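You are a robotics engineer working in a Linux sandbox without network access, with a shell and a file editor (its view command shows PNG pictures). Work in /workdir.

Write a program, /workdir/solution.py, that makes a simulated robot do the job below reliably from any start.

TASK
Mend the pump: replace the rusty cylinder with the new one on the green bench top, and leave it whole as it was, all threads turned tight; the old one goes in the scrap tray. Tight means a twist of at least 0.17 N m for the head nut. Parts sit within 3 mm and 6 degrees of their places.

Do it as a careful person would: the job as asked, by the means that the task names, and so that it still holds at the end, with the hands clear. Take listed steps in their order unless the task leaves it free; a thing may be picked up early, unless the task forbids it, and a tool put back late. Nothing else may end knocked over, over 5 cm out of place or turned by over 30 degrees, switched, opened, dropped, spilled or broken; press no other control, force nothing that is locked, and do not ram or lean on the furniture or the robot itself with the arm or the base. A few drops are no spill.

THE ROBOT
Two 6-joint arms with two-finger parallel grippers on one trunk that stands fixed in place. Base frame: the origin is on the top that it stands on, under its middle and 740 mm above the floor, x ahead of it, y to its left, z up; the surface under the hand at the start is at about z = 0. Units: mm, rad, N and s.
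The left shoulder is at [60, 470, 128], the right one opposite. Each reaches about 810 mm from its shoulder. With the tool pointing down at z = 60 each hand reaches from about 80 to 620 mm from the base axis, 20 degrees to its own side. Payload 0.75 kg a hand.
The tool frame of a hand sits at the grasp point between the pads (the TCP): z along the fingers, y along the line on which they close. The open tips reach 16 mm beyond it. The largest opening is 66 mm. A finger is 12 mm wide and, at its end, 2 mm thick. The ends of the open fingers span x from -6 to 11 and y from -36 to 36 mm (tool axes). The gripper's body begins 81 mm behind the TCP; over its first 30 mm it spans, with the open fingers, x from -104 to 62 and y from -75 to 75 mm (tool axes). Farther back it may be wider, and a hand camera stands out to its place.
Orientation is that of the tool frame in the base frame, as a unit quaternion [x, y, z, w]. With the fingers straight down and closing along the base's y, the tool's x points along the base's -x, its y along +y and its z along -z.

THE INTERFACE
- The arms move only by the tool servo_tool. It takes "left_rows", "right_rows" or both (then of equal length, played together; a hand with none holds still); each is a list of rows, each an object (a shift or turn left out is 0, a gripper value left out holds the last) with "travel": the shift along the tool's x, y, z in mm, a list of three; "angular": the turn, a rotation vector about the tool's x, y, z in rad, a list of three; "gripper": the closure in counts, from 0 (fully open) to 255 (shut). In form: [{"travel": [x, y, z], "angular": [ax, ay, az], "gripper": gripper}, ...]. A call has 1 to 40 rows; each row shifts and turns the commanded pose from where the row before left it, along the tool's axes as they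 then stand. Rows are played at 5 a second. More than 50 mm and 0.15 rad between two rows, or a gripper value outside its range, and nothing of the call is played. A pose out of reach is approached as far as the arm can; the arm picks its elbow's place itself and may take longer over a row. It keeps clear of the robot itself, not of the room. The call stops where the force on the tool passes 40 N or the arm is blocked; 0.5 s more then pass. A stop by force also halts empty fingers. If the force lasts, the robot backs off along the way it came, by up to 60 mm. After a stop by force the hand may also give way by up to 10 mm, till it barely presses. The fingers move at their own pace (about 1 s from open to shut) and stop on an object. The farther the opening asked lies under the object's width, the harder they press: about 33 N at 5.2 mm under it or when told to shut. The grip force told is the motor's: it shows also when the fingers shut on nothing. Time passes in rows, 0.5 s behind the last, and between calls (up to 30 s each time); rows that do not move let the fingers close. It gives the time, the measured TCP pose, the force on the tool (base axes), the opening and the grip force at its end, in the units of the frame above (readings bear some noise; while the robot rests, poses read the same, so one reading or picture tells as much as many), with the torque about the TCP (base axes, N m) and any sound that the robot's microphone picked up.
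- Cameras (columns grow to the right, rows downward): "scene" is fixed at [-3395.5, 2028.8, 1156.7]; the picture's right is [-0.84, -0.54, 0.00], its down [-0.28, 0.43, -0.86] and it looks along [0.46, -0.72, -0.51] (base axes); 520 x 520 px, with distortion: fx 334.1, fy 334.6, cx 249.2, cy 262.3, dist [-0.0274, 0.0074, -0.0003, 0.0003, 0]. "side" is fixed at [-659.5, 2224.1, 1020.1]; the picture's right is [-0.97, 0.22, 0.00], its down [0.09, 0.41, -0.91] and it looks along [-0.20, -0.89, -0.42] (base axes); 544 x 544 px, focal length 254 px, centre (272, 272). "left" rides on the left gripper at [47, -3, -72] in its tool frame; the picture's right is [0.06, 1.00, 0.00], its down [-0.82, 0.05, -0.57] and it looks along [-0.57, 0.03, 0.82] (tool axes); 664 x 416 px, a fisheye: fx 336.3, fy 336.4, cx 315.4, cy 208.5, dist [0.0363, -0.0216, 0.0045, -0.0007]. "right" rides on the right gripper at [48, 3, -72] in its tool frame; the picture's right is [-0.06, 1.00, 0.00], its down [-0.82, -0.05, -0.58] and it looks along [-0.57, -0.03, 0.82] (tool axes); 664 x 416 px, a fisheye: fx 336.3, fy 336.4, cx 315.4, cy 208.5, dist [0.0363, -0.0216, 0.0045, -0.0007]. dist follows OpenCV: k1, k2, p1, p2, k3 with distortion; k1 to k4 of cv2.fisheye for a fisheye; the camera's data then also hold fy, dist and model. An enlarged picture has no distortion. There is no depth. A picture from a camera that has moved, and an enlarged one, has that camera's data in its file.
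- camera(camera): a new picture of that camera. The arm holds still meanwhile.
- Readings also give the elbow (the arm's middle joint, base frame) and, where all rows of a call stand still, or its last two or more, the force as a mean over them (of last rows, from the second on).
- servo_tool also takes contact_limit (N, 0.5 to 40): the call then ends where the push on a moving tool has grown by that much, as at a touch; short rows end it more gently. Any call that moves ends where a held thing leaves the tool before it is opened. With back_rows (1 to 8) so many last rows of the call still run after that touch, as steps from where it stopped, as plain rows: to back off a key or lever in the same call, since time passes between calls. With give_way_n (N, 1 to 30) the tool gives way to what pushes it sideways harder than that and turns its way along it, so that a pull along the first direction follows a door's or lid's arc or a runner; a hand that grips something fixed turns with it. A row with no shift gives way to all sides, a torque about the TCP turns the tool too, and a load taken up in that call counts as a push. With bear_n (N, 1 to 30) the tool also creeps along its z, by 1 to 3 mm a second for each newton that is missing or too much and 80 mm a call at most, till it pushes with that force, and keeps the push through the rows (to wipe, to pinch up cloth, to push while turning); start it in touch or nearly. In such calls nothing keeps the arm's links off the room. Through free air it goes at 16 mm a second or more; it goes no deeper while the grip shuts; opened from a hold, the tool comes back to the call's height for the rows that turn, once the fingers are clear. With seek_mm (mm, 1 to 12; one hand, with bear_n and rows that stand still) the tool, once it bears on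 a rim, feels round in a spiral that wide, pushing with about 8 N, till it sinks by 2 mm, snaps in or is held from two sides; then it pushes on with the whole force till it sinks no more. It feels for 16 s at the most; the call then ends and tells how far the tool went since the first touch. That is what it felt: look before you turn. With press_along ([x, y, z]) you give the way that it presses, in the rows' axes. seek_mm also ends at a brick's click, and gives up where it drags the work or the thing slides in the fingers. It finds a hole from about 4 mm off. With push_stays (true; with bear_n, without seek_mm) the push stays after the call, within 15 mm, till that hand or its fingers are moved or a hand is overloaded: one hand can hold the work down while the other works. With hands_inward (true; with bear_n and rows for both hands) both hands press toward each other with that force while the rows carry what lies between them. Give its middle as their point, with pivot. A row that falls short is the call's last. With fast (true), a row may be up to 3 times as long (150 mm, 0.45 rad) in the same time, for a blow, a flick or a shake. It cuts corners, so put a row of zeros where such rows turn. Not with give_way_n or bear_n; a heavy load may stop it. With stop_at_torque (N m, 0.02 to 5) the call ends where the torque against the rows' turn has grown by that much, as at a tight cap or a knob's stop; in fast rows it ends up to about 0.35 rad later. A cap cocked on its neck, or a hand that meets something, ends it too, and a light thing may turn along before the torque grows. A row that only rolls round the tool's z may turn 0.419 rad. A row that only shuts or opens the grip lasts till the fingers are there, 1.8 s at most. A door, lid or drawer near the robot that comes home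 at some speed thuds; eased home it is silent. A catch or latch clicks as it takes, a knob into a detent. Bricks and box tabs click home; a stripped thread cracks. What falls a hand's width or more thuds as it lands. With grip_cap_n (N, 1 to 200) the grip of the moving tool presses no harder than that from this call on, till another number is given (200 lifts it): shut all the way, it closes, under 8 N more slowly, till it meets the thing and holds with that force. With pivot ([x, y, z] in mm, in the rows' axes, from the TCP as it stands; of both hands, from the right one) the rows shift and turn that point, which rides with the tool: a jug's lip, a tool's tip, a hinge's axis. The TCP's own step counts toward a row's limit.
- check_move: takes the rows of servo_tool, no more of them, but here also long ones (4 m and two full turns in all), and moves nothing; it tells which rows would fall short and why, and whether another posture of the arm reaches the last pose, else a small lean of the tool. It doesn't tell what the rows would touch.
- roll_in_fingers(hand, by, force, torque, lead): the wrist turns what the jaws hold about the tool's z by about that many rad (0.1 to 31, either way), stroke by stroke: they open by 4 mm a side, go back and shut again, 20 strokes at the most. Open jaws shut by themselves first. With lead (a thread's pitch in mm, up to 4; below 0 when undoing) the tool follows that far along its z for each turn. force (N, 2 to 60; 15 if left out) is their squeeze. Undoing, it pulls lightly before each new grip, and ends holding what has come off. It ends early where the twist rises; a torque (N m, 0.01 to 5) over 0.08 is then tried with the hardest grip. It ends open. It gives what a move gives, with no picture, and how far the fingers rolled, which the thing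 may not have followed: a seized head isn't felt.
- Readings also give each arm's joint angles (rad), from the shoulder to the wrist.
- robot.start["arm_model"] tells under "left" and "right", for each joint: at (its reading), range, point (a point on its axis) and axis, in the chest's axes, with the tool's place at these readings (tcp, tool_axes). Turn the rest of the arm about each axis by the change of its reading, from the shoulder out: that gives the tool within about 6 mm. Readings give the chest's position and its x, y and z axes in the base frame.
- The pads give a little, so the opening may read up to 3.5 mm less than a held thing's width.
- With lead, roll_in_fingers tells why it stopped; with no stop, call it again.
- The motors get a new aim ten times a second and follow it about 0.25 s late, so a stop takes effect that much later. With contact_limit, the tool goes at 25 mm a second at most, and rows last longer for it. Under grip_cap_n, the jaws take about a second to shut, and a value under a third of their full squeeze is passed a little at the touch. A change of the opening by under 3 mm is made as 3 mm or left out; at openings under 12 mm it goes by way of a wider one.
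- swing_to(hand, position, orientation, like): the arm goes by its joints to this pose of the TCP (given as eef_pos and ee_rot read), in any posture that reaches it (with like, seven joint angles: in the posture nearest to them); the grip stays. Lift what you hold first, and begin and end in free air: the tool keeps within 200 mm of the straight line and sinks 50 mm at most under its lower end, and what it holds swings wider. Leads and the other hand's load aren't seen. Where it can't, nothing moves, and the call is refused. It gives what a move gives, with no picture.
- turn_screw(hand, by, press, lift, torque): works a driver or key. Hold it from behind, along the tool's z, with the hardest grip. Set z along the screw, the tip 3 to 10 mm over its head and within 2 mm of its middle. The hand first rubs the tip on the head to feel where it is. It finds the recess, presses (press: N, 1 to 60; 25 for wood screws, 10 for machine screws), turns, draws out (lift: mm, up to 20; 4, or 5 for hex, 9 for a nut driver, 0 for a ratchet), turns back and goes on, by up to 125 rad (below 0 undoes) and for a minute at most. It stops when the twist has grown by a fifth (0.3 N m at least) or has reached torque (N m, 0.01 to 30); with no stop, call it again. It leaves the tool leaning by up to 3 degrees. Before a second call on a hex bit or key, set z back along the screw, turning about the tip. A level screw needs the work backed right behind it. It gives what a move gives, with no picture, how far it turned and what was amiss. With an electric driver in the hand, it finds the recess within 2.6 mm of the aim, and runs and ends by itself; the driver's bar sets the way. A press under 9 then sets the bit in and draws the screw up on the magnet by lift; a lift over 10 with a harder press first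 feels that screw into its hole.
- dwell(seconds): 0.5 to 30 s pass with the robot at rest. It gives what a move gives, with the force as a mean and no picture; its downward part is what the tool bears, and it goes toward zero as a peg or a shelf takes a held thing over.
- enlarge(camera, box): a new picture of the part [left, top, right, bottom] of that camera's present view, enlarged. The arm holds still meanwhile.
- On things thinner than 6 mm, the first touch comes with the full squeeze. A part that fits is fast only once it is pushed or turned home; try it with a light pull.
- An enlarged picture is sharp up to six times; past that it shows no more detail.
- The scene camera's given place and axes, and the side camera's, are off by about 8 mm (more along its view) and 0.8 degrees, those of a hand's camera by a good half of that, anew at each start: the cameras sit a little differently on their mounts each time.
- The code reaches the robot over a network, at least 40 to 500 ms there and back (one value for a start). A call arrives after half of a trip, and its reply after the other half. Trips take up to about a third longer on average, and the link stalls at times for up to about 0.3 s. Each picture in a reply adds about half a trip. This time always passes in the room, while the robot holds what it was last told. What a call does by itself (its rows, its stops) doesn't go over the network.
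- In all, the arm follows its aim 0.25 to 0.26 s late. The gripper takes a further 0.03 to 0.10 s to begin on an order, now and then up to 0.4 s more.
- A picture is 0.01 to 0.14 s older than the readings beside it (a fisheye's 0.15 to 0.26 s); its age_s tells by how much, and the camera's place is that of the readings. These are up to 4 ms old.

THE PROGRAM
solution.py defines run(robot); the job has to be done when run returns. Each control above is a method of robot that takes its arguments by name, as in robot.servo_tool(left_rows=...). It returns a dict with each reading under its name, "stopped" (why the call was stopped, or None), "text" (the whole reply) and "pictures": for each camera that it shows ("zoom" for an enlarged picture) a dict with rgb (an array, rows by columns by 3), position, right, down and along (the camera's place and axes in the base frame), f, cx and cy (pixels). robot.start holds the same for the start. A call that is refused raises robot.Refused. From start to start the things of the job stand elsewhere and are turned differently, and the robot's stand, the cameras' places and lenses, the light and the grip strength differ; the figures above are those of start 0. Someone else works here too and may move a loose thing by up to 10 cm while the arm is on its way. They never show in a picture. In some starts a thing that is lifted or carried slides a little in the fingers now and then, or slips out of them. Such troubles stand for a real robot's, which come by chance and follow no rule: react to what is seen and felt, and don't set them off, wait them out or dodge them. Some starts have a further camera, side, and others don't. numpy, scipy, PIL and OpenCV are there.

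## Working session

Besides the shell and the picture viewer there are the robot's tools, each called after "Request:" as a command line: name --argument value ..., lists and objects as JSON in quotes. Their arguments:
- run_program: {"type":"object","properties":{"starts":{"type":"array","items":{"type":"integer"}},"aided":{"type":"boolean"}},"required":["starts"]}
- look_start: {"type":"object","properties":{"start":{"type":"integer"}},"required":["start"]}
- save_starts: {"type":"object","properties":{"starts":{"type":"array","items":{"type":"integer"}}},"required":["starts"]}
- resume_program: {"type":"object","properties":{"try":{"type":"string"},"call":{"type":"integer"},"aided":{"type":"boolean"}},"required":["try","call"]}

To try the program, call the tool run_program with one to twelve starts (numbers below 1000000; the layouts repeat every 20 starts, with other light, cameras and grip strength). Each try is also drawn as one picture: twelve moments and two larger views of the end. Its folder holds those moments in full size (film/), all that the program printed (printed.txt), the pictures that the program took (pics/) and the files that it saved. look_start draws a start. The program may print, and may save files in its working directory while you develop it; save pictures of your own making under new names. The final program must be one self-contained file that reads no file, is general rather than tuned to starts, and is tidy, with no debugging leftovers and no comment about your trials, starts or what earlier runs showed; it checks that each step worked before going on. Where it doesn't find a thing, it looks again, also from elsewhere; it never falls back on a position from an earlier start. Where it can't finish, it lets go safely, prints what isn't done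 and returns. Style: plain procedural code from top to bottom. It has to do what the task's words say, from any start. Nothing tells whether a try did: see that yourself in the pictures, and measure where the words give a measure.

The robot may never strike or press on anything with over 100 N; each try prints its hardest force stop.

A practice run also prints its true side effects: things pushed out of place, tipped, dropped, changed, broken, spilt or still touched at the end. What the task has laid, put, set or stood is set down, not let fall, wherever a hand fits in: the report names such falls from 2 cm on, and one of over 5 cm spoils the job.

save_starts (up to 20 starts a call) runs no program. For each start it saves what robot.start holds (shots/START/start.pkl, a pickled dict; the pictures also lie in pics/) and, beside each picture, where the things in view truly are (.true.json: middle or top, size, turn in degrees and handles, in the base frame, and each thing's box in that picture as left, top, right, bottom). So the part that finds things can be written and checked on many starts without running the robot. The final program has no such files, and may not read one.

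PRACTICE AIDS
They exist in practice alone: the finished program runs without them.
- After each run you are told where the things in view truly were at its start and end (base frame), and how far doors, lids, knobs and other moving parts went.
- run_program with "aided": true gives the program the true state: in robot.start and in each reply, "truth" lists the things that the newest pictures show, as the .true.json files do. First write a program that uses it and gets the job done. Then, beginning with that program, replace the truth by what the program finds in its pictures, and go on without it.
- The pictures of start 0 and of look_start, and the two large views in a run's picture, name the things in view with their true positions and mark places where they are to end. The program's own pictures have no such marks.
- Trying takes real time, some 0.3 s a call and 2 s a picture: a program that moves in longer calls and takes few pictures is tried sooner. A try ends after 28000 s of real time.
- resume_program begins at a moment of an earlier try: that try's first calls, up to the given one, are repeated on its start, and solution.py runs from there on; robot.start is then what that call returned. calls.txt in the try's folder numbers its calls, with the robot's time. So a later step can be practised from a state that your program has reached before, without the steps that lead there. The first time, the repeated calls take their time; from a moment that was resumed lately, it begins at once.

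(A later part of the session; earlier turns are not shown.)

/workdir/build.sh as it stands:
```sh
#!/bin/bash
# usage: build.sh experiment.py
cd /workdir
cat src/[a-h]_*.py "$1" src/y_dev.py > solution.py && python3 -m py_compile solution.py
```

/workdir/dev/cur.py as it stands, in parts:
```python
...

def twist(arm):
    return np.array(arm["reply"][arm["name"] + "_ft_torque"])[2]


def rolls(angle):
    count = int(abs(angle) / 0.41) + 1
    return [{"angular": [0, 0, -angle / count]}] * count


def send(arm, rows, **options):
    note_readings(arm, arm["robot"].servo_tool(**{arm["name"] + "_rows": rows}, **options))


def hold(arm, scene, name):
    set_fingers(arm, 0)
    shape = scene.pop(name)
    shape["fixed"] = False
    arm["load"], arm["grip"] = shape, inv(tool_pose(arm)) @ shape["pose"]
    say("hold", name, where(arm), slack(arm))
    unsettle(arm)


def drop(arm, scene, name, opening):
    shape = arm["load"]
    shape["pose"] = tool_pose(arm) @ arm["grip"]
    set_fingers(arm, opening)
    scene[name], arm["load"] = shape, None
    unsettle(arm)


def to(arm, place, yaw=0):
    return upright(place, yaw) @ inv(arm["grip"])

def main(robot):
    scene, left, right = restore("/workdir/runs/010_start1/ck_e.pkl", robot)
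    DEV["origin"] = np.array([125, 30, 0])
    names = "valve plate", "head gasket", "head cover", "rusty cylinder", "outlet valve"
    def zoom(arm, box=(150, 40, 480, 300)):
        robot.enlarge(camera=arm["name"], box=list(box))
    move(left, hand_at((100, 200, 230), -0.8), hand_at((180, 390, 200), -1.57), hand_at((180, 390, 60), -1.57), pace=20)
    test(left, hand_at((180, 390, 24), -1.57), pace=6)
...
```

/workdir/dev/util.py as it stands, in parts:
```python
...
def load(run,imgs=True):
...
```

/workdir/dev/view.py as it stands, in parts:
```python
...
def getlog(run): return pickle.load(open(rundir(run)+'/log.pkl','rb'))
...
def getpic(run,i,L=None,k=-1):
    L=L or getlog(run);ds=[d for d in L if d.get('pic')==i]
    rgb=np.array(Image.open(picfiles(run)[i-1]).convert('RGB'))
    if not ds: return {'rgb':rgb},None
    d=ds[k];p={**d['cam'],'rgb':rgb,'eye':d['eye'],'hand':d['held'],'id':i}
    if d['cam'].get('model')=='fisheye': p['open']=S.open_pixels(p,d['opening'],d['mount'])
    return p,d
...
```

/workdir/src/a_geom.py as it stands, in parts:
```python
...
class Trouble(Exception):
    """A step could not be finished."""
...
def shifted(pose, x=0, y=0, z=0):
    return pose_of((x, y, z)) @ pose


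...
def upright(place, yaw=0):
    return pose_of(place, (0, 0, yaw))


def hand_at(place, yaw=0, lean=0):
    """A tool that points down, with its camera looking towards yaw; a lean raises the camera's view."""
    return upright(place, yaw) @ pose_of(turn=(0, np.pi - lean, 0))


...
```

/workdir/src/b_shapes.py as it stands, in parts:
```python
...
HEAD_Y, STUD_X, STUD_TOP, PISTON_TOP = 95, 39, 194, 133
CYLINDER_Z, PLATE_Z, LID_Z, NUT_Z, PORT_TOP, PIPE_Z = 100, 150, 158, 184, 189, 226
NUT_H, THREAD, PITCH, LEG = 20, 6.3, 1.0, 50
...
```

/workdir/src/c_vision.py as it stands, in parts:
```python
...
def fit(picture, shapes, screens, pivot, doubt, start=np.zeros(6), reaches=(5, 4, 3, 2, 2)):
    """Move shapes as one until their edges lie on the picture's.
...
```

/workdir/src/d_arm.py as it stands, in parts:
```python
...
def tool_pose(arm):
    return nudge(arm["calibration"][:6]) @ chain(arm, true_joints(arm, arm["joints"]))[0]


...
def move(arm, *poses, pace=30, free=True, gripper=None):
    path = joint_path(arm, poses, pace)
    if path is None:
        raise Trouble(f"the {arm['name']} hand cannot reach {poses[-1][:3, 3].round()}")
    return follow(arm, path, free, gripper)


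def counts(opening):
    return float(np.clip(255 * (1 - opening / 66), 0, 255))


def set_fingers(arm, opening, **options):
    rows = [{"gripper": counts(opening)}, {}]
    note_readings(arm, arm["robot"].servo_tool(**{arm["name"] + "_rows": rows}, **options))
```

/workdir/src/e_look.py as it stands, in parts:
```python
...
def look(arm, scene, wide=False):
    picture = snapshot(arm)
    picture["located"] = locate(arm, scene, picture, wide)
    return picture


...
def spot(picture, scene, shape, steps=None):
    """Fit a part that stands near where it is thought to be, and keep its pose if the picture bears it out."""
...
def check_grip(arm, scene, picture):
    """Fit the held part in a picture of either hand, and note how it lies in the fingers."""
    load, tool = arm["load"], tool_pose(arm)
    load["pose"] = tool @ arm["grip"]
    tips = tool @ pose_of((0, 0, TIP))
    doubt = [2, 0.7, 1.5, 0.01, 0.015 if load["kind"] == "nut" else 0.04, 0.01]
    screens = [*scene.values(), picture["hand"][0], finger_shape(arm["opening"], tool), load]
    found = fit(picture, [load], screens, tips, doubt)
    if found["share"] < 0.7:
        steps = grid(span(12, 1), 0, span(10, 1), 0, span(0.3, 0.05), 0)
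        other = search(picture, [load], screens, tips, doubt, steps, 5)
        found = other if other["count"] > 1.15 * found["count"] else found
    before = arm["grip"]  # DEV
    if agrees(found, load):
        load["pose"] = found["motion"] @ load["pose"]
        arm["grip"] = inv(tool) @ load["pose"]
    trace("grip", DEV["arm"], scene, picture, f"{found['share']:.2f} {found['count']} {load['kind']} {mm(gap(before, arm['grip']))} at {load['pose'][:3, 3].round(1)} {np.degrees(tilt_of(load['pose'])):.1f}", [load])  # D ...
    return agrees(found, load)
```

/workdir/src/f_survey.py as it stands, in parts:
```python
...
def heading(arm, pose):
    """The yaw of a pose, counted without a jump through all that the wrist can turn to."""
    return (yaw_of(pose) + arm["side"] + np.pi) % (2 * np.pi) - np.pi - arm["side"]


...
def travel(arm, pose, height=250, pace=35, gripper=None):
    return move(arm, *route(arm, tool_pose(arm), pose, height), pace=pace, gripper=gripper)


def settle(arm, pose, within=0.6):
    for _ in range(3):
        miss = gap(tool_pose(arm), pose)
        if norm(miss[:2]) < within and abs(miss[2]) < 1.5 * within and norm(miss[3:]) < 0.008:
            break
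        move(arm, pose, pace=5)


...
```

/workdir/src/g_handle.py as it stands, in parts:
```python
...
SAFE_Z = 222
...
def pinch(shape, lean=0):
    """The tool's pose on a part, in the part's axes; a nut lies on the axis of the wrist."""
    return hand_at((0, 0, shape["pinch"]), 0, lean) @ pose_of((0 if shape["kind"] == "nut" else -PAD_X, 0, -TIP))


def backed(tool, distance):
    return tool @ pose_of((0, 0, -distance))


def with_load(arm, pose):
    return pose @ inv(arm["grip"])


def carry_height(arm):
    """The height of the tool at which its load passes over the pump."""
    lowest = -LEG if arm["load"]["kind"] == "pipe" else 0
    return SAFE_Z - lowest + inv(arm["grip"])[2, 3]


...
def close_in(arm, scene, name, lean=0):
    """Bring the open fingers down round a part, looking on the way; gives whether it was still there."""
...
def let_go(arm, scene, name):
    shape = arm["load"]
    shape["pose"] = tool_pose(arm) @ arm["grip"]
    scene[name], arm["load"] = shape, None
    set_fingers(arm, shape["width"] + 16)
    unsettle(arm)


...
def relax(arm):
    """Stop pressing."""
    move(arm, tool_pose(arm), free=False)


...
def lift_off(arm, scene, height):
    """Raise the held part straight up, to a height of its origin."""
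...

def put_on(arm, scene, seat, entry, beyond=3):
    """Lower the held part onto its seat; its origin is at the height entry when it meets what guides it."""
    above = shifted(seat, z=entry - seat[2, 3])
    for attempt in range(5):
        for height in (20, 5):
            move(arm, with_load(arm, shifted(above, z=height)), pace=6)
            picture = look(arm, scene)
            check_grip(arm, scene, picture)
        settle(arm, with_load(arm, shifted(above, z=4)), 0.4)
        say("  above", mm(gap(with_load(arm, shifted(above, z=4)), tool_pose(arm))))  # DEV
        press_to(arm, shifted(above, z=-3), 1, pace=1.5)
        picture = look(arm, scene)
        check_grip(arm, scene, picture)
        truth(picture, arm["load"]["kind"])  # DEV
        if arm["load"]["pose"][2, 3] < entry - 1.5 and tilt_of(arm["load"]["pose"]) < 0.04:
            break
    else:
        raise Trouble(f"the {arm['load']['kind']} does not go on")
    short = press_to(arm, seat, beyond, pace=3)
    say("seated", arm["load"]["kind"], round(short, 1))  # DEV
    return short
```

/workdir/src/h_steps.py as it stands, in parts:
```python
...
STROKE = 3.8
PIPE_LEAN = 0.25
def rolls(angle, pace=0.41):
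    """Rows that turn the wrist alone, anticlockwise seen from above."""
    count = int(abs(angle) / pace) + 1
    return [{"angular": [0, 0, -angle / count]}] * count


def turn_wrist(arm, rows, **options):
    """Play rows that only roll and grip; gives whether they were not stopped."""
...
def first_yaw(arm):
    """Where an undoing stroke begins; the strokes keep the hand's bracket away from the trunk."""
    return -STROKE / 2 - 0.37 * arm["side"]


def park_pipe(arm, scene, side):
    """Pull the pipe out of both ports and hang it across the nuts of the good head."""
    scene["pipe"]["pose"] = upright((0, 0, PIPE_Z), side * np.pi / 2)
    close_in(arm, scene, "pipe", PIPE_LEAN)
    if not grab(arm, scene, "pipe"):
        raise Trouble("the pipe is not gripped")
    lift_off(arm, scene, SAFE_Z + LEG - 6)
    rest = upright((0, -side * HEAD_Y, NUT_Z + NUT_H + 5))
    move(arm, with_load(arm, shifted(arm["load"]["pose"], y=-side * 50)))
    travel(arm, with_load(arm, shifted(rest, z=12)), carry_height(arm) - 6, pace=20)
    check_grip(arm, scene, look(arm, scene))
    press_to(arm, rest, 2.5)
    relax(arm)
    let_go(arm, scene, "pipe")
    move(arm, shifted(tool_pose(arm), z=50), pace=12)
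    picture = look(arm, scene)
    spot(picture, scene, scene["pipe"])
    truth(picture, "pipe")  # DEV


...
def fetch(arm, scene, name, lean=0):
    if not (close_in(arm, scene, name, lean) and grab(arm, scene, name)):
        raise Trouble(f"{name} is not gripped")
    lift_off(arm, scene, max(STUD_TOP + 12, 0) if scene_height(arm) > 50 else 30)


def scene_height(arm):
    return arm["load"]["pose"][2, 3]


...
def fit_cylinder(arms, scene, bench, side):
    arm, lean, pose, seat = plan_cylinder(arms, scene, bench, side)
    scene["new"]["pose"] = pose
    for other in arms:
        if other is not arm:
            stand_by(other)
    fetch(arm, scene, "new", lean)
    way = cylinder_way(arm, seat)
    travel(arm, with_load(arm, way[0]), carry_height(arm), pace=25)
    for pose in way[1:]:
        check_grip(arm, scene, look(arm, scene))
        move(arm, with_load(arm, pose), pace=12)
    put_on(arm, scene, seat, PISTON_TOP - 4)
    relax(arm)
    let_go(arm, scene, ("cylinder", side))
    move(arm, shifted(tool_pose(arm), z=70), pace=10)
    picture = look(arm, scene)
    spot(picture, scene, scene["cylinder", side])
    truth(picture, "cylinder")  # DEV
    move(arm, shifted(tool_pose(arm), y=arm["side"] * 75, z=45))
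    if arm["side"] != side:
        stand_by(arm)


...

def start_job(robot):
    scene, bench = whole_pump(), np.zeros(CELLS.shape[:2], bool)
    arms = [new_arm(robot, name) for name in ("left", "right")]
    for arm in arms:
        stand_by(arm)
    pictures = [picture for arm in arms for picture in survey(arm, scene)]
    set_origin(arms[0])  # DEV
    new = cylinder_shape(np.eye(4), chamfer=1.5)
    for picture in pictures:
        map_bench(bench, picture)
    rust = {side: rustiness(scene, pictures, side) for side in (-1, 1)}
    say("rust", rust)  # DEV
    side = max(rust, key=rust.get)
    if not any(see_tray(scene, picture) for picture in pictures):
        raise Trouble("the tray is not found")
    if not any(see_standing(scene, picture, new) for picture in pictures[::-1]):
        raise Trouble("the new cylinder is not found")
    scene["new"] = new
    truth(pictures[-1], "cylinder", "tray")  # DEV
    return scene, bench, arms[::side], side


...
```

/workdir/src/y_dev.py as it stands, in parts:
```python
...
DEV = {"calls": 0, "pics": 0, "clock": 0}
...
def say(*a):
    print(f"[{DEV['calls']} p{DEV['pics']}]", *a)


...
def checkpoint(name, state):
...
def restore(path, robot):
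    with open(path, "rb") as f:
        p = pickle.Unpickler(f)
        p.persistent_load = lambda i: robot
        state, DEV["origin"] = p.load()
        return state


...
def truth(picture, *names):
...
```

Request:
resume_program --try "runs/014_start1" --call 305 --aided true

```text
start 1: the program ran to its end; ended at 802 s after 125 calls; force stops 0; side effects: none; picture: runs/015_start1/film.png
truly, at the start (base frame, mm): cylinder middle [179.0, -219.0, 25.0], turned 48.0 degrees; valve plate middle [125.0, 125.0, 154.0], turned -90.0 degrees; head gasket middle [125.0, 125.0, 160.0], turned -90.0 degrees; head cover middle [125.0, 125.0, 176.0], turned -90.0 degrees; head cover middle [125.0, -65.0, 175.0], turned -90.0 degrees; head nut middle [164.0, 125.0, 194.0], turned -90.0 degrees; rusty cylinder middle [125.0, 125.0, 125.0], turned -90.0 degrees; pump scrap top [213.0, 317.0, 4.0], turned -95.0 degrees; leaflet middle [339.0, -265.0, 133.0], turned -90.0 degrees; scrap tray middle [213.0, 317.0, 13.0], turned -95.0 degrees
truly, at the end (base frame, mm): cylinder middle [125.0, 125.0, 125.0], turned 51.0 degrees; valve plate middle [125.0, 125.0, 155.0], turned -90.0 degrees; head gasket middle [125.0, 124.0, 161.0], turned -90.0 degrees; head cover middle [124.0, 124.0, 176.0], turned -90.0 degrees; cylinder middle [125.0, -65.0, 125.0], turned -90.0 degrees; valve plate middle [125.0, -65.0, 154.0], turned -90.0 degrees; head gasket middle [125.0, -65.0, 160.0], turned -90.0 degrees; head cover middle [125.0, -65.0, 175.0], turned -90.0 degrees; copper pipe middle [126.0, -66.0, 189.0], turned -180.0 degrees; head nut middle [86.0, 125.0, 194.0], turned -44.0 degrees; head nut middle [300.0, 206.0, 10.0], turned 133.0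 degrees; head nut middle [86.0, -65.0, 194.0], turned -90.0 degrees; head nut middle [164.0, -65.0, 194.0], turned -90.0 degrees; rusty cylinder middle [207.0, 313.0, 29.0], turned -147.0 degrees; pump scrap top [213.0, 317.0, 4.0], turned -95.0 degrees; leaflet middle [339.0, -265.0, 133.0], turned -90.0 degrees
n 10 11 1.855 0.17 F [ 0.  -4.   1.6] slack [ -1   3   0   0   0 -18] open 22.9
[99 p11] turn 10 12 1.758 0.24 F [-0.2 -1.7  0. ] slack [ -1   3   0   0   0 -21] open 22.9
[100 p11] turn 10 13 1.662 0.26 F [-0.1  3.6 -3.9] slack [ -1   3   0   0   0 -25] open 22.9
[101 p11] turn 10 14 1.562 0.26 F [ 0.5 -1.2  1.5] slack [ -1   3   0   0   0 -25] open 22.9
[102 p11] turn 10 15 1.466 0.27 F [-0.2  0.6 -0.5] slack [ -1   3   0   0   0 -29] open 22.9
[103 p11] turn 10 16 1.361 0.29 F [ 1.  -0.8  1.2] slack [ -1   3   0   2   0 -24] open 22.9
[104 p11] turn 10 17 1.265 0.28 F [ 0.   0.3 -0.1] slack [ -1   3   0   0   0 -28] open 22.9
[105 p11] turn 10 18 1.164 0.31 F [-0.3  1.3  0.2] slack [ -1   3   0   2   0 -27] open 22.9
[106 p11] turn 10 19 1.07 0.44 F [-0.9  3.3 -0.8] slack [ -1   3   0   0   0 -33] open 22.9
[107 p11] turn 10 20 0.97 0.48 F [ 0.3  0.8 -0.3] slack [ -1   3   0   0   0 -33] open 22.9
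[108 p11] turn 10 21 0.88 0.57 F [-0.5 -0.2 -0.8] slack [ -1   3   0   0   0 -43] open 22.9
[109 p11] turn 10 22 0.777 0.47 F [-1.5  0.6  4.2] slack [ -3   3   0  -2  -4 -40] open 23.7
[110 p11] turn 10 23 0.67 0.41 F [-2.7  2.6  3.3] slack [ -5   3   0  -4  -9 -33] open 23.7
[111 p11] turn 10 24 0.553 0.23 F [-1.7  9.6 -0.1] slack [ -5   3  -2  -4 -16 -16] open 22.9
[112 p11] turn 10 25 0.468 0.36 F [-1.7  7.1  6.7] slack [ -5   3  -2  -4 -20 -31] open 22.6
[113 p11] turn 10 26 0.377 0.42 F [-2.6  8.2  7.8] slack [ -5   5  -4  -4 -23 -40] open 22.6
[114 p11] turn 10 27 0.262 0.26 F [-2.7 12.2  6.8] slack [ -5   6  -4  -2 -27 -25] open 22.2
[115 p11] turn 10 28 0.154 0.16 F [-1.3 12.5  1.5] slack [ -5   6  -5   0 -28 -17] open 21.8
[116 p11] turn 10 29 0.065 0.32 F [-1.2 13.   1.4] slack [ -5   6  -5   2 -27 -28] open 21.8
[117 p11] turn 10 30 -0.038 0.26 F [-1.1 17.2  0.8] slack [ -1   6  -5   2 -28 -25] open 21.5
[118 p11] turn 10 31 -0.124 0.44 F [-0.5 13.9  7.4] slack [ -1   8  -5   3 -30 -39] open 21.1
[119 p11] turn 10 32 -0.227 0.52 F [ 1.1 17.9  3.4] slack [  2   8  -7   3 -30 -36] open 20.7
[120 p11] turn 10 33 -0.332 0.42 F [ 0.2 18.7  6.3] slack [  4   8  -7   7 -32 -31] open 20.7
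[121 p11] turn 10 34 -0.429 0.38 F [ 2.2 20.7  3.3] slack [  4  10  -7  10 -32 -34] open 20.4
[122 p11] turn 10 35 -0.55 0.04 F [ 4.6 22.3  1.2] slack [  4  10  -7  21 -35 -13] open 19.2
[123 p11] turn 10 36 -0.648 0.06 F [ 5.2 17.8  6.3] slack [  7  10  -9  23 -35 -15] open 17.8
[124 p11] turn 10 37 -0.747 0.11 F [ 5.4 17.7  3.7] slack [  9  10  -9  28 -35 -16] open 17.0
```

```bash
cd /workdir && grep -v "turn 9" runs/015_start1/printed.txt | head -52 | cut -c1-150; grep "turn 9" runs/015_start1/printed.txt | awk '{printf "%s ", $7}'; cat runs/015_start1/calls.txt | tail -3 | cut -c1-200; python3 dev/view.py 015 a.png 3 2 box=215,110,435,300 1 10 11
```

```text
[5 p1]    spot left 0.68 38 nut [ 0.4 -0.2 -0.1] [ 0.  0. -0.] at [-38.9  94.3 188.9]
[5 p1]    truth head nut [-39  95 200] 85/0; head nut [175 176  10] 133/0
[7 p1] stroke 0 0.03 F [-1.3 -1.9 -0.3] slack [ 0  0  2  4  4 -4] open 32.9
[9 p2]    spot left 0.64 36 nut [ 0.1  0.1 -0.4] [0. 0. 0.] at [-38.8  94.4 188.5]
[9 p2]    truth head nut [-39  95 199] -130/0; head nut [175 176  10] 133/0
[11 p2] stroke 1 -0.01 F [ 0.7  1.  -1.1] slack [  0   1   0   5  -2 -10] open 32.9
[13 p3]    spot left 0.73 41 nut [-0.2  0.3 -0.4] [-0.  0. -0.] at [-39.   94.7 188.1]
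[13 p3]    truth head nut [-39  95 199] 15/0; head nut [175 176  10] 133/0
[15 p3] stroke 2 0.02 F [-0.5 -5.9  2.2] slack [ 1 -1  2  6  1 -6] open 32.9
[17 p4]    spot left 0.77 43 nut [ 0.2 -0.4 -1. ] [ 0. -0.  0.] at [-38.8  94.3 187.1]
[17 p4]    truth head nut [-39  95 198] 162/0; head nut [175 176  10] 133/0
[19 p4] stroke 3 0.04 F [-0.1  0.1  0.8] slack [ 0  2  0  2 -2 -9] open 32.9
[21 p5]    spot left 0.70 39 nut [-0.1  0.2 -0.4] [ 0. -0. -0.] at [-38.9  94.5 186.7]
[21 p5]    truth head nut [-39  95 198] -55/0; head nut [175 176  10] 133/0
[23 p5] stroke 4 0.03 F [ 0.4 -4.5  1.8] slack [-3 -1  0  7  0 -8] open 32.9
[25 p6]    spot left 0.70 39 nut [ 0.  -0.3 -0.9] [ 0. -0.  0.] at [-38.9  94.3 185.9]
[25 p6]    truth head nut [-39  95 197] 91/0; head nut [175 176  10] 133/0
[27 p6] stroke 5 0.06 F [-0.8  2.6 -2.6] slack [-1  1  0  2 -2 -4] open 32.9
[29 p7]    spot left 0.73 41 nut [ 0.  -0.2 -0.9] [ 0.  0. -0.] at [-38.9  94.1 185. ]
[29 p7]    truth head nut [-39  95 196] -126/0; head nut [175 176  10] 133/0
[31 p7] stroke 6 0.04 F [ 0.3 -1.8  0.4] slack [ -3   0   2   3   0 -13] open 32.9
[33 p8]    spot left 0.70 39 nut [-0.2  0.9  0.6] [ 0. -0. -0.] at [-39.1  95.  185.5]
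[33 p8]    truth head nut [-39  95 196] 18/0; head nut [175 176  10] 133/0
[35 p8] stroke 7 0.07 F [-0.4 -0.6 -1.9] slack [-3  0 -1  2  1 -7] open 32.9
[37 p9]    spot left 0.82 46 nut [ 0.1 -0.6 -1.3] [ 0. -0. -0.] at [-39.   94.4 184.2]
[37 p9]    truth head nut [-39  95 195] 162/0; head nut [175 176  10] 133/0
[39 p9] stroke 8 -0.02 F [-0.1 -0.5 -0.5] slack [-3  0  0  4 -1 -8] open 32.9
[41 p10]    spot left 0.64 36 nut [ 0.   0.5 -0.1] [ 0. -0. -0.] at [-38.9  94.8 184.1]
[41 p10]    truth head nut [-39  95 195] -53/0; head nut [175 176  10] 133/0
[43 p10] CHECKPOINT stroke9
[84 p11]    spot left 0.71 40 nut [ 0.   0.  -0.4] [ 0. -0.  0.] at [-38.9  94.9 183.7]
[84 p11]    truth head nut [-39  95 194] 89/0; head nut [175 176  10] 133/0
[86 p11] CHECKPOINT stroke10
[87 p11] turn 10 0 2.946 0.06 F [-0.7  0.  -0.4] slack [-3  3  2  2 -2 -9] open 22.9
[88 p11] turn 10 1 2.848 0.07 F [-1.   0.1 -0.3] slack [ -3   3   2   2  -2 -11] open 22.9
[89 p11] turn 10 2 2.754 0.11 F [ 1.  -1.8  3.1] slack [ -3   3   2   2  -2 -17] open 22.9
[90 p11] turn 10 3 2.646 0.07 F [-0.8  0.4 -0.4] slack [-3  3  0  2  0 -9] open 22.9
[91 p11] turn 10 4 2.545 0.06 F [ 0.2 -0.9  0.2] slack [-1  3  0  2  0 -8] open 22.9
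[92 p11] turn 10 5 2.45 0.08 F [ 0.1 -1.7  2.3] slack [ -1   3   0   2   0 -13] open 22.9
[93 p11] turn 10 6 2.353 0.09 F [ 0.2 -1.5  1.8] slack [ -3   3   0   2   0 -16] open 22.9
[94 p11] turn 10 7 2.248 0.11 F [-0.5  0.9 -0.4] slack [ -1   3   0   2   0 -11] open 22.9
[95 p11] turn 10 8 2.154 0.11 F [ 0.9 -2.   2.3] slack [ -3   3   0   2   0 -17] open 22.9
[96 p11] turn 10 9 2.054 0.14 F [ 0.1 -0.3 -0.7] slack [ -3   3   0   2   0 -17] open 22.9
[97 p11] turn 10 10 1.953 0.17 F [0.1 3.2 0.9] slack [ -1   3   0   0   0 -16] open 22.9
[98 p11] turn 10 11 1.855 0.17 F [ 0.  -4.   1.6] slack [ -1   3   0   0   0 -18] open 22.9
[99 p11] turn 10 12 1.758 0.24 F [-0.2 -1.7  0. ] slack [ -1   3   0   0   0 -21] open 22.9
[100 p11] turn 10 13 1.662 0.26 F [-0.1  3.6 -3.9] slack [ -1   3   0   0   0 -25] open 22.9
[101 p11] turn 10 14 1.562 0.26 F [ 0.5 -1.2  1.5] slack [ -1   3   0   0   0 -25] open 22.9
[102 p11] turn 10 15 1.466 0.27 F [-0.2  0.6 -0.5] slack [ -1   3   0   0   0 -29] open 22.9
[103 p11] turn 10 16 1.361 0.29 F [ 1.  -0.8  1.2] slack [ -1   3   0   2   0 -24] open 22.9
[104 p11] turn 10 17 1.265 0.28 F [ 0.   0.3 -0.1] slack [ -1   3   0   0   0 -28] open 22.9
[105 p11] turn 10 18 1.164 0.31 F [-0.3  1.3  0.2] slack [ -1   3   0   2   0 -27] open 22.9
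0.05 0.06 0.08 0.02 0.04 0.05 0.04 0.07 0.04 0.04 0.1 0.09 0.05 0.05 0.08 0.05 0.07 0.07 0.05 0.04 0.06 0.07 0.04 0.06 0.06 0.09 0.05 0.05 0.1 0.11 0.07 0.07 0.06 0.03 0.05 0.04 0.09 0.04 428 799.4 s servo_tool
429 800.5 s servo_tool
430 801.7 s servo_tool
```

View /workdir/v/a.png

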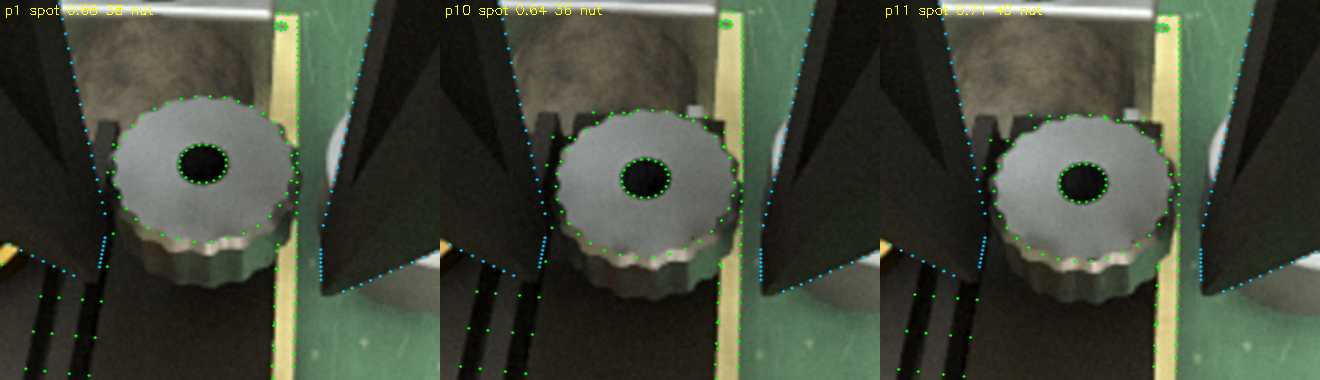

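```bash
cd /workdir && python3 - <<'EOF'
p='src/h_steps.py'; s=open(p).read()
a=s.index('def start_job')
s=s[:a]+'''def twist(arm):
    """The torque with which the work resists a clockwise turn of the wrist."""
    name, reply = arm["name"], arm["reply"]
    return -Rotation.from_quat(reply[name + "_ee_rot"]).as_matrix()[:, 2] @ reply[name + "_ft_torque"]


def roll_to(arm, yaw):
    turn_wrist(arm, rolls(yaw - heading(arm, tool_pose(arm))))


def start_nut(arm, scene, name, seat):
    """Set a nut on its stud and run it down to a turn above its seat."""
    fetch(arm, scene, name)
    nut = arm["load"]
    travel(arm, with_load(arm, shifted(seat, z=SAFE_Z - NUT_Z)), carry_height(arm), pace=20)
    put_on(arm, scene, shifted(seat, z=THREAD), STUD_TOP, 1.5)
    roll_to(arm, first_yaw(arm))
    let_go(arm, scene, name)
    nut["pose"] = seat
    centre_on(arm, scene, nut)
    roll_to(arm, first_yaw(arm))
    ajar = counts(nut["width"] + 10)
    for _ in range(8):
        turn_wrist(arm, [*rolls(STROKE), {"gripper": 255}])
        turned = turn_wrist(arm, [*rolls(-STROKE), {}, {"gripper": ajar}], stop_at_torque=0.2)
        if not turned:
            raise Trouble("a nut binds on its stud")


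def centre_on(arm, scene, nut):
    target = nut["pose"] @ pinch(nut)
    roll_to(arm, heading(arm, target))
    move(arm, target, pace=5)
    picture = look(arm, scene)
    truth(picture, "nut")  # DEV
    settle(arm, target)
    return picture


def tighten(arm, scene, nut, goal):
    """Turn a nut on in small steps until the twist is so much over that of free running."""
    running, rise = nut.setdefault("running", []), 0
    for _ in range(6):
        roll_to(arm, first_yaw(arm) + STROKE)
        set_fingers(arm, 0)
        while rise < goal and heading(arm, tool_pose(arm)) > first_yaw(arm):
            turn_wrist(arm, rolls(-0.1 if rise > 0.06 else -0.35))
            running.append(twist(arm))
            rise = np.mean(running[-2:]) - np.median(running[:9])
        say("tighten", np.round(running, 2), arm["opening"])  # DEV
        set_fingers(arm, nut["width"] + 10)
        if rise >= goal:
            return
    raise Trouble("a nut does not get tight")


def fit_nuts(arm, scene, side):
    """Bring both nuts down on the cover before either is made tight."""
    for end in (-1, 1):
        name = "nut", side, end
        start_nut(arm, scene, name, upright((end * STUD_X, side * HEAD_Y, NUT_Z), -side * np.pi / 2))
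        tighten(arm, scene, scene[name], 0.1 if end < 0 else 0.26)
        move(arm, shifted(tool_pose(arm), z=40), pace=12)
    close_in(arm, scene, ("nut", side, -1))
    tighten(arm, scene, scene["nut", side, -1], 0.26)
    move(arm, shifted(tool_pose(arm), z=60), pace=12)


def fit_pipe(near, far, scene, side):
    """One hand brings the pipe over the ports while the other watches its legs from the side."""
    travel(near, hand_at((-90, side * 200, 300), -side * 1.1, 0.5))
    fetch(far, scene, "pipe", PIPE_LEAN)
    ports = np.array([scene["lid", end]["pose"][:2, 3] for end in (-side, side)])
    seat = upright((*ports.mean(0), PIPE_Z), np.arctan2(*(ports[1] - ports[0])[::-1]))
    high = shifted(seat, z=SAFE_Z + LEG - 6 - PIPE_Z)
    travel(far, with_load(far, shifted(high, y=-side * 50)), carry_height(far) - 6, pace=20)
    move(far, with_load(far, high))
    short = put_on(far, scene, seat, PORT_TOP + LEG, 4, near)
    relax(far)
    let_go(far, scene, "pipe")
    move(far, backed(tool_pose(far), 60), pace=12)
    picture = look(near, scene)
    spot(picture, scene, scene["pipe"])
    truth(picture, "pipe")  # DEV


'''+s[a:]
s=s.replace('''    lift_off(arm, scene, max(STUD_TOP + 12, 0) if scene_height(arm) > 50 else 30)''','''    lift_off(arm, scene, 266 if name == "pipe" else STUD_TOP + 12 if scene_height(arm) > 50 else 30)''')
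s=s.replace("put_on(arm, scene, seat, PISTON_TOP - 4)","put_on(arm, scene, seat, PISTON_TOP - 1)")
open(p,'w').write(s)
p='src/g_handle.py'; s=open(p).read()
s=s.replace("def put_on(arm, scene, seat, entry, beyond=3):","def put_on(arm, scene, seat, entry, beyond=3, watcher=None):")
s=s.replace('''            picture = look(arm, scene)
            check_grip(arm, scene, picture)
        settle''','''            picture = look(arm, scene)
            check_grip(arm, scene, look(watcher, scene) if watcher else picture)
            truth(picture, arm["load"]["kind"])  # DEV
        settle''')
s=s.replace('''        picture = look(arm, scene)
        check_grip(arm, scene, picture)
        truth(picture, arm["load"]["kind"])  # DEV
        if arm''','''        picture = look(arm, scene)
        check_grip(arm, scene, look(watcher, scene) if watcher else picture)
        truth(picture, arm["load"]["kind"])  # DEV
        if arm''')
open(p,'w').write(s)
p='src/e_look.py'; s=open(p).read()
s=s.replace('''doubt = [2, 0.7, 1.5, 0.01, 0.015''','''doubt = [2, 0.7, 1.5, 0.06 if load["kind"] == "pipe" else 0.01, 0.015''')
open(p,'w').write(s)
EOF
cat > dev/e11.py <<'EOF'
def main(robot):
    state = scene, bench, arms, side = restore("/workdir/runs/013_start1/ck_lid.pkl", robot)
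    for kind in ("lid", "plate"):
        scene[kind, side]["fixed"] = True
    fit_nuts(arms[0], scene, side)
    checkpoint("nuts", state)
    DEV["loud"] = True
    fit_pipe(*arms, scene, side)
    checkpoint("pipe", state)
EOF
./build.sh dev/e11.py
```

```text
(no output)
```

Request:
resume_program --try "runs/013_start1" --call 283 --aided true

```text
start 1: the program ran to its end; ended at 931 s after 209 calls; force stops 0; side effects: none; picture: runs/016_start1/film.png
truly, at the start (base frame, mm): cylinder middle [179.0, -219.0, 25.0], turned 48.0 degrees; valve plate middle [125.0, 125.0, 154.0], turned -90.0 degrees; head gasket middle [125.0, 125.0, 160.0], turned -90.0 degrees; head cover middle [125.0, 125.0, 176.0], turned -90.0 degrees; head cover middle [125.0, -65.0, 175.0], turned -90.0 degrees; head nut middle [164.0, 125.0, 194.0], turned -90.0 degrees; rusty cylinder middle [125.0, 125.0, 125.0], turned -90.0 degrees; pump scrap top [213.0, 317.0, 4.0], turned -95.0 degrees; leaflet middle [339.0, -265.0, 133.0], turned -90.0 degrees; scrap tray middle [213.0, 317.0, 13.0], turned -95.0 degrees
truly, at the end (base frame, mm): cylinder middle [125.0, 125.0, 125.0], turned 51.0 degrees; valve plate middle [125.0, 124.0, 154.0], turned -90.0 degrees; head gasket middle [125.0, 124.0, 160.0], turned -90.0 degrees; head cover middle [125.0, 125.0, 175.0], turned -90.0 degrees; cylinder middle [125.0, -65.0, 125.0], turned -90.0 degrees; valve plate middle [125.0, -65.0, 154.0], turned -90.0 degrees; head gasket middle [125.0, -65.0, 160.0], turned -90.0 degrees; head cover middle [125.0, -65.0, 175.0], turned -90.0 degrees; copper pipe middle [125.0, 30.0, 203.0], turned -90.0 degrees; head nut middle [86.0, 125.0, 194.0],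 turned 57.0 degrees; head nut middle [164.0, 125.0, 194.0], turned 15.0 degrees; head nut middle [86.0, -65.0, 194.0], turned -90.0 degrees; head nut middle [164.0, -65.0, 194.0], turned -90.0 degrees; rusty cylinder middle [207.0, 313.0, 29.0], turned -147.0 degrees; pump scrap top [213.0, 317.0, 4.0], turned -95.0 degrees; scrap tray middle [213.0, 317.0, 13.0], turned -95.0 degrees
.  1. ] [-0. -0. -0.] at [-38.8  95.  185. ]
[146 p16]    spot left 0.71 40 nut [-0.3 -0.3 -0.7] [ 0. -0. -0.] at [-39.1  94.8 184.2]
[150 p16] close in ('nut', 1, -1) [-1.  -0.5  0.8] [-0.3  0.2 -0. ]
[163 p16] tighten [0.11 0.15 0.19 0.14 0.12 0.16 0.31 0.34 0.04 0.06 0.04 0.04 0.08 0.05 0.12 0.1  0.11 0.2  0.19] 22.9
[175 p16] tighten [0.11 0.15 0.19 0.14 0.12 0.16 0.31 0.34 0.04 0.06 0.04 0.04 0.08 0.05 0.12 0.1  0.11 0.2  0.19 0.14 0.18 0.2  0.29 0.3  0.31 0.37 0.42 0.43] 22.9
[177 p16] CHECKPOINT nuts
[180 p17]    locate right 0.88 262 [-0.3  0.3  0.2] [ 0.1 -0.3 -0.2]
[180 p17]    spot right 0.96 79 pipe [ 5.5 -0.1 -0.2] [-0.2  0.  -0.1] at [  7.7 -96.2 208.9]
[182 p18]    locate right 0.85 195 [ 0.2 -0.1  0.2] [ 0.   0.  -0.2]
[182 p18]    spot right 0.91 72 pipe [-2.   0.1  0. ] [ 0.  0. -0.] at [  5.6 -96.1 208.9]
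[186 p18] close in pipe [-0.1 -0.1 -0.5] [-0.1  0.1 -0.1]
[187 p18] grab pipe 8.1 [-0.2  0.  -0. ] [ 0.   0.1 -0. ]
[190 p19]    locate right 0.93 221 [-0.7  0.1 -0.6] [-0.  -0.4 -0. ]
[190 p19]    grip right 0.94 66 pipe [-0.1 -0.1 -0.3] [-0.3  1.9  0.1] at [  4.5 -96.3 265.3] 1.7
[190 p19]    truth copper pipe [  0 -97 245] 180/0
[194 p20]    locate right 0.89 41 [0. 0. 0.] [0. 0. 0.]
[195 p21]    locate left 0.88 349 [-0.4 -0.3 -1.3] [ 0.1 -0.  -0.2]
[195 p21]    grip left 0.78 102 pipe [ 3.9 -0.6 -2.3] [ 0.3 -2.6 -0.2] at [  1.5  -3.3 257.9] 2.5
[195 p21]    truth copper pipe [  2  -3 237] -90/2
[197 p22]    locate right 0.95 41 [0. 0. 0.] [0. 0. 0.]
[198 p23]    locate left 0.81 320 [ 0.1 -0.1 -0.2] [-0.  0. -0.]
[198 p23]    grip left 0.82 97 pipe [ 0.9 -0.6  0.6] [-1.2  0.1  0.3] at [  0.6  -0.1 241.5] 1.2
[198 p23]    truth copper pipe [  0   0 221] -90/0
[201 p23]   above [-0.3  0.3 -1.7] [-0.   0.   0.1]
[202 p23]    press [-0.2  0.9 -1.5] [-0.1  0.1 -0.1] F [ 1.7 11.   5.2] slack [ 0 -5  6  0 -3 -2] open 8.1
[203 p24]    locate right 0.87 39 [0. 0. 0.] [0. 0. 0.]
[204 p25]    locate left 0.76 300 [-0.2  0.1  0.1] [-0. -0.  0.]
[204 p25]    grip left 0.87 87 pipe [ 0.7 -0.   0.2] [0.3 0.6 0. ] at [ -0.1  -0.2 234.1] 0.6
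[204 p25]    truth copper pipe [ -1   0 213] -90/1
[205 p25]    press [-0.5 -0.2 -2.7] [0.1 0.1 0. ] F [1.9 8.3 7.9] slack [ 0  2  1 -1 -1  0] open 8.1
[205 p25] seated pipe -2.7
[209 p26]    locate left 0.91 325 [-0.2  0.2  0.1] [-0. -0. -0.]
[209 p26]    spot left 0.88 98 pipe [ 1.8 -2.1 -1.5] [-0.1 -0.  -0.3] at [  1.3  -2.4 222.9]
[209 p26]    truth copper pipe [  0   0 203] -90/0
[209 p26] CHECKPOINT pipe
```

```bash
cd /workdir && head -42 runs/016_start1/printed.txt | cut -c1-200; python3 dev/view.py 016 a.png 2 1 20 23 25 26; grep -h -A3 "copper" shots/1/pics/*.true.json | head -5 | cut -c1-600
```

```text
[2 p1]    spot left 0.91 51 nut [-1.1  0.8 -0.1] [-0.  0.  0.] at [158.4  99.7  -1.9]
[4 p2]    spot left 0.93 52 nut [ 0.4  0.6 -0.1] [ 0.  0. -0.] at [158.7 100.3  -2.1]
[9 p2] close in ('nut', 1, -1) [ 0.1 -0.4 -0.4] [ 0. -0. -0.]
[10 p2] grab ('nut', 1, -1) 22.9 [-0.1 -0.1  0. ] [-0.  0.  0.]
[13 p3]    grip left 0.64 36 nut [-0.8  0.1 -0.4] [ 0.1 -0.1  0. ] at [159.   99.4  31.3] 0.5
[13 p3]    truth head nut [158  99  43] 179/0; head nut [175 176  10] 133/0
[16 p4]    grip left 0.80 45 nut [-0.1 -0.   0.2] [ 0.  -0.1  0. ] at [-40.8  95.  212.7] 0.5
[16 p4]    truth head nut [-41  96 224] 124/1; head nut [175 176  10] 133/0
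[18 p5]    grip left 0.79 44 nut [ 0. -0.  0.] [-0.  0.  0.] at [-38.6  94.7 199.9] 0.3
[18 p5]    truth head nut [-39  96 212] 124/0; head nut [175 176  10] 133/0
[20 p5]   above [-0.  -0.2 -0.1] [-0.  0.  0.]
[21 p5]    press [-0.1  0.  -0.6] [-0.1  0.  -0. ] F [ 0.8 -2.7  1.9] slack [0 1 0 0 0 0] open 22.9
[22 p6]    grip left 0.79 44 nut [-0.   0.   0.1] [-0.  0. -0.] at [-39.3  95.  190.4] 0.1
[22 p6]    truth head nut [-39  96 202] 124/0; head nut [175 176  10] 133/0
[23 p6]    press [-0.2 -1.  -1.5] [-0.1  0.  -0.2] F [ 0.1 -5.9  0.7] slack [-1 -3  3  0  1  3] open 22.9
[23 p6] seated nut -1.5
[28 p7]    truth head nut [-39  95 200] 85/0; head nut [175 176  10] 133/0
[58 p7] tighten [0.11 0.15 0.19 0.14 0.12 0.16 0.31 0.34] 21.5
[62 p8]    spot left 1.00 56 nut [-0.8  1.2 -0.7] [ 0. -0.  0.] at [174.4 176.3  -2.5]
[64 p9]    spot left 0.86 48 nut [ 0.3 -0.6  0.2] [ 0.  0. -0.] at [174.7 175.7  -2.2]
[67 p9] close in ('nut', 1, 1) [-0.8  0.3 -0.9] [ 0.2  0.3 -0.1]
[68 p9] grab ('nut', 1, 1) 22.9 [ 1.3  0.3 -0. ] [-0.  -0.2  0.1]
[71 p10]    grip left 0.59 33 nut [ 0.6  0.  -1.1] [-0.  -0.1 -0. ] at [174.5 176.4  31.1] 0.2
[71 p10]    truth head nut [174 176  42] 134/0
[74 p11]    grip left 0.64 36 nut [-0.1  0.1  0.1] [-0.1  0.  -0. ] at [ 38.9  93.9 214.4] 0.2
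[74 p11]    truth head nut [-39  95 195] 15/0; head nut [ 38  95 226] 124/0
[76 p12]    grip left 0.61 34 nut [-0.1  0.   0.1] [-0.  0. -0.] at [ 38.5  94.6 198. ] 0.1
[76 p12]    truth head nut [-39  95 195] 15/0; head nut [ 38  96 209] 125/0
[77 p12]   above [ 0.2 -0.1 -0. ] [-0.1  0.1  0. ]
[78 p12]    press [ 1.1 -0.4  0. ] [-0.2 -0.2  0.3] F [ 0.4  1.7 -2.5] slack [ 2  1  3  2  1 -4] open 22.9
[79 p13]    grip left 0.68 38 nut [ 0.3 -0.1 -0.2] [0.  0.2 0. ] at [ 39.4  94.8 190.3] 0.2
[79 p13]    truth head nut [-39  95 195] 15/0; head nut [ 39  95 201] 125/1
[80 p13]    press [ 0.4 -0.3 -1.8] [ 0.1 -0.1  0.3] F [ 2.  -4.9  4.2] slack [ 0 -2  2  2  0 -5] open 22.9
[80 p13] seated nut -1.8
[85 p14]    truth head nut [-39  95 195] 15/0; head nut [ 39  95 200] 85/0
[117 p14] tighten [0.07 0.03 0.03 0.05 0.03 0.05 0.02 0.07 0.05 0.04 0.07] 22.9
[131 p14] tighten [0.07 0.03 0.03 0.05 0.03 0.05 0.02 0.07 0.05 0.04 0.07 0.04 0.07 0.07 0.02 0.02 0.03 0.02 0.08 0.06 0.03 0.08] 22.9
[140 p14] tighten [0.07 0.03 0.03 0.05 0.03 0.05 0.02 0.07 0.05 0.04 0.07 0.04 0.07 0.07 0.02 0.02 0.03 0.02 0.08 0.06 0.03 0.08 0.05 0.1  0.23 0.29 0.32 0.4 ] 22.9
[144 p15]    spot left 0.71 40 nut [0.2 0.  1. ] [-0. -0. -0.] at [-38.8  95.  185. ]
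[146 p16]    spot left 0.71 40 nut [-0.3 -0.3 -0.7] [ 0. -0. -0.] at [-39.1  94.8 184.2]
[150 p16] close in ('nut', 1, -1) [-1.  -0.5  0.8] [-0.3  0.2 -0. ]
[163 p16] tighten [0.11 0.15 0.19 0.14 0.12 0.16 0.31 0.34 0.04 0.06 0.04 0.04 0.08 0.05 0.12 0.1  0.11 0.2  0.19] 22.9
```

View /workdir/v/a.png

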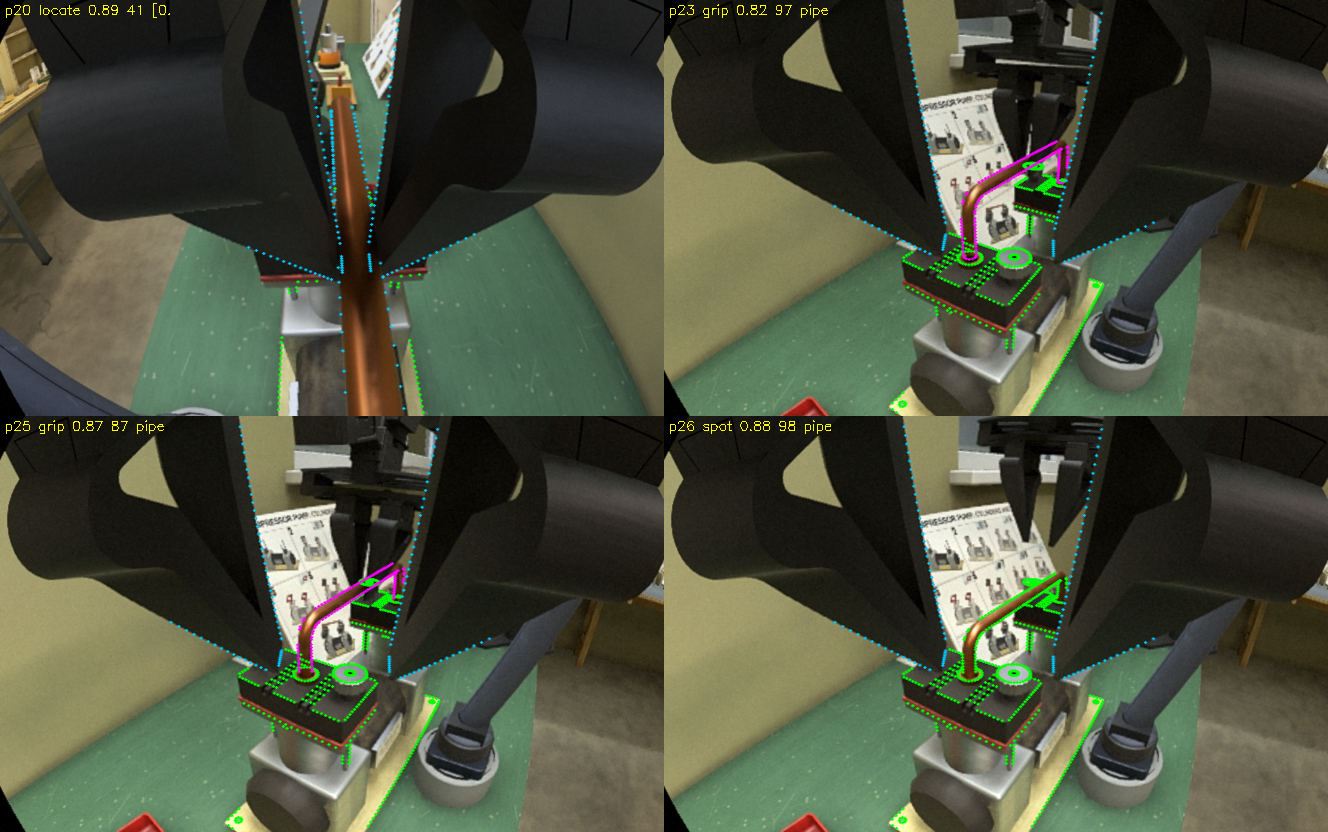

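```bash
cd /workdir && python3 - <<'EOF'
import json,glob,pickle,collections
c=collections.Counter()
for f in glob.glob('shots/*/pics/*.true.json'):
    t=json.load(open(f)); t=t.get('things',t) if isinstance(t,dict) else t
    for x in t:
        if 'pipe' in x['name']: c[str(({k:v for k,v in x.items() if k in('size',)},x['centre'][2]))]+=1
print(c)
for run in ('012','016'):
    L=pickle.load(open(glob.glob(f'runs/{run}*/log.pkl')[0],'rb'))
    seen=[]
    for d in L:
        for x in d.get('truth') or []:
            if 'pipe' in x['name'] and (not seen or seen[-1]!=x['centre']): seen.append(x['centre']); last=x
    print(run,seen,last)
EOF
grep -l "copper pipe" runs/*/*.txt | head; python3 - <<'EOF'
import sys; sys.path.insert(0,'/workdir/dev')
from view import *
L=getlog('012')
for i in range(1,17):
    p,d=getpic('012',i,L)
    if d is None: continue
    sh=d['scene']['pipe'];f=S.fit(p,[sh],[*d['scene'].values(),*d['held']],sh['pose'],[1,1,3,.01,.01,.01])
    print(i,round(f['share'],2),f['count'],(f['motion']@sh['pose'])[:3,3])
EOF
```

```text
Counter({"({'size': [201.0, 10.0, 55.0]}, 203.0)": 76})
012 [[125.0, 30.0, 203.0], [125.0, 31.0, 247.0], [125.0, -65.0, 201.0], [126.0, -66.0, 189.0]] {'name': 'copper pipe', 'centre': [126.0, -66.0, 189.0], 'size': [201.0, 10.0, 55.0], 'yaw': -180.0, 'tilt': 0, 'foot_top_z': [161.0, 216.0]}
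016 [[126.0, -66.0, 189.0], [125.0, -67.0, 245.0], [127.0, 27.0, 237.0], [125.0, 30.0, 221.0], [124.0, 30.0, 213.0], [125.0, 30.0, 203.0]] {'name': 'copper pipe', 'centre': [125.0, 30.0, 203.0], 'size': [201.0, 10.0, 55.0], 'yaw': -90.0, 'tilt': 0, 'foot_top_z': [176.0, 231.0]}
runs/006_start1/printed.txt
runs/007_start1/printed.txt
runs/012_start1/printed.txt
runs/016_start1/printed.txt
1 0.66 79 [ -0.05  -0.25 224.14]
2 0.69 84 [  0.3   -0.18 222.39]
3 0.61 34 [  0.02   0.67 221.97]
4 0.86 96 [  0.29   0.21 224.02]
5 0.73 11 [ -0.47  -0.43 225.74]
6 0.0 0 [  0.   0. 226.]
7 0.86 24 [  0.01  -0.11 225.73]
8 0.52 63 [ -0.02   0.1  223.14]
9 0.68 83 [ -0.69   0.3  227.45]
10 0.85 56 [  0.29   0.29 223.68]
11 0.87 76 [  0.05  -0.49 224.53]
12 0.0 0 [  0.   0. 226.]
13 0.0 0 [  0.   0. 226.]
14 0.0 0 [  0.   0. 226.]
15 0.85 56 [  0.14  -0.03 223.56]
16 0.84 53 [  0.14   0.04 224.49]
```

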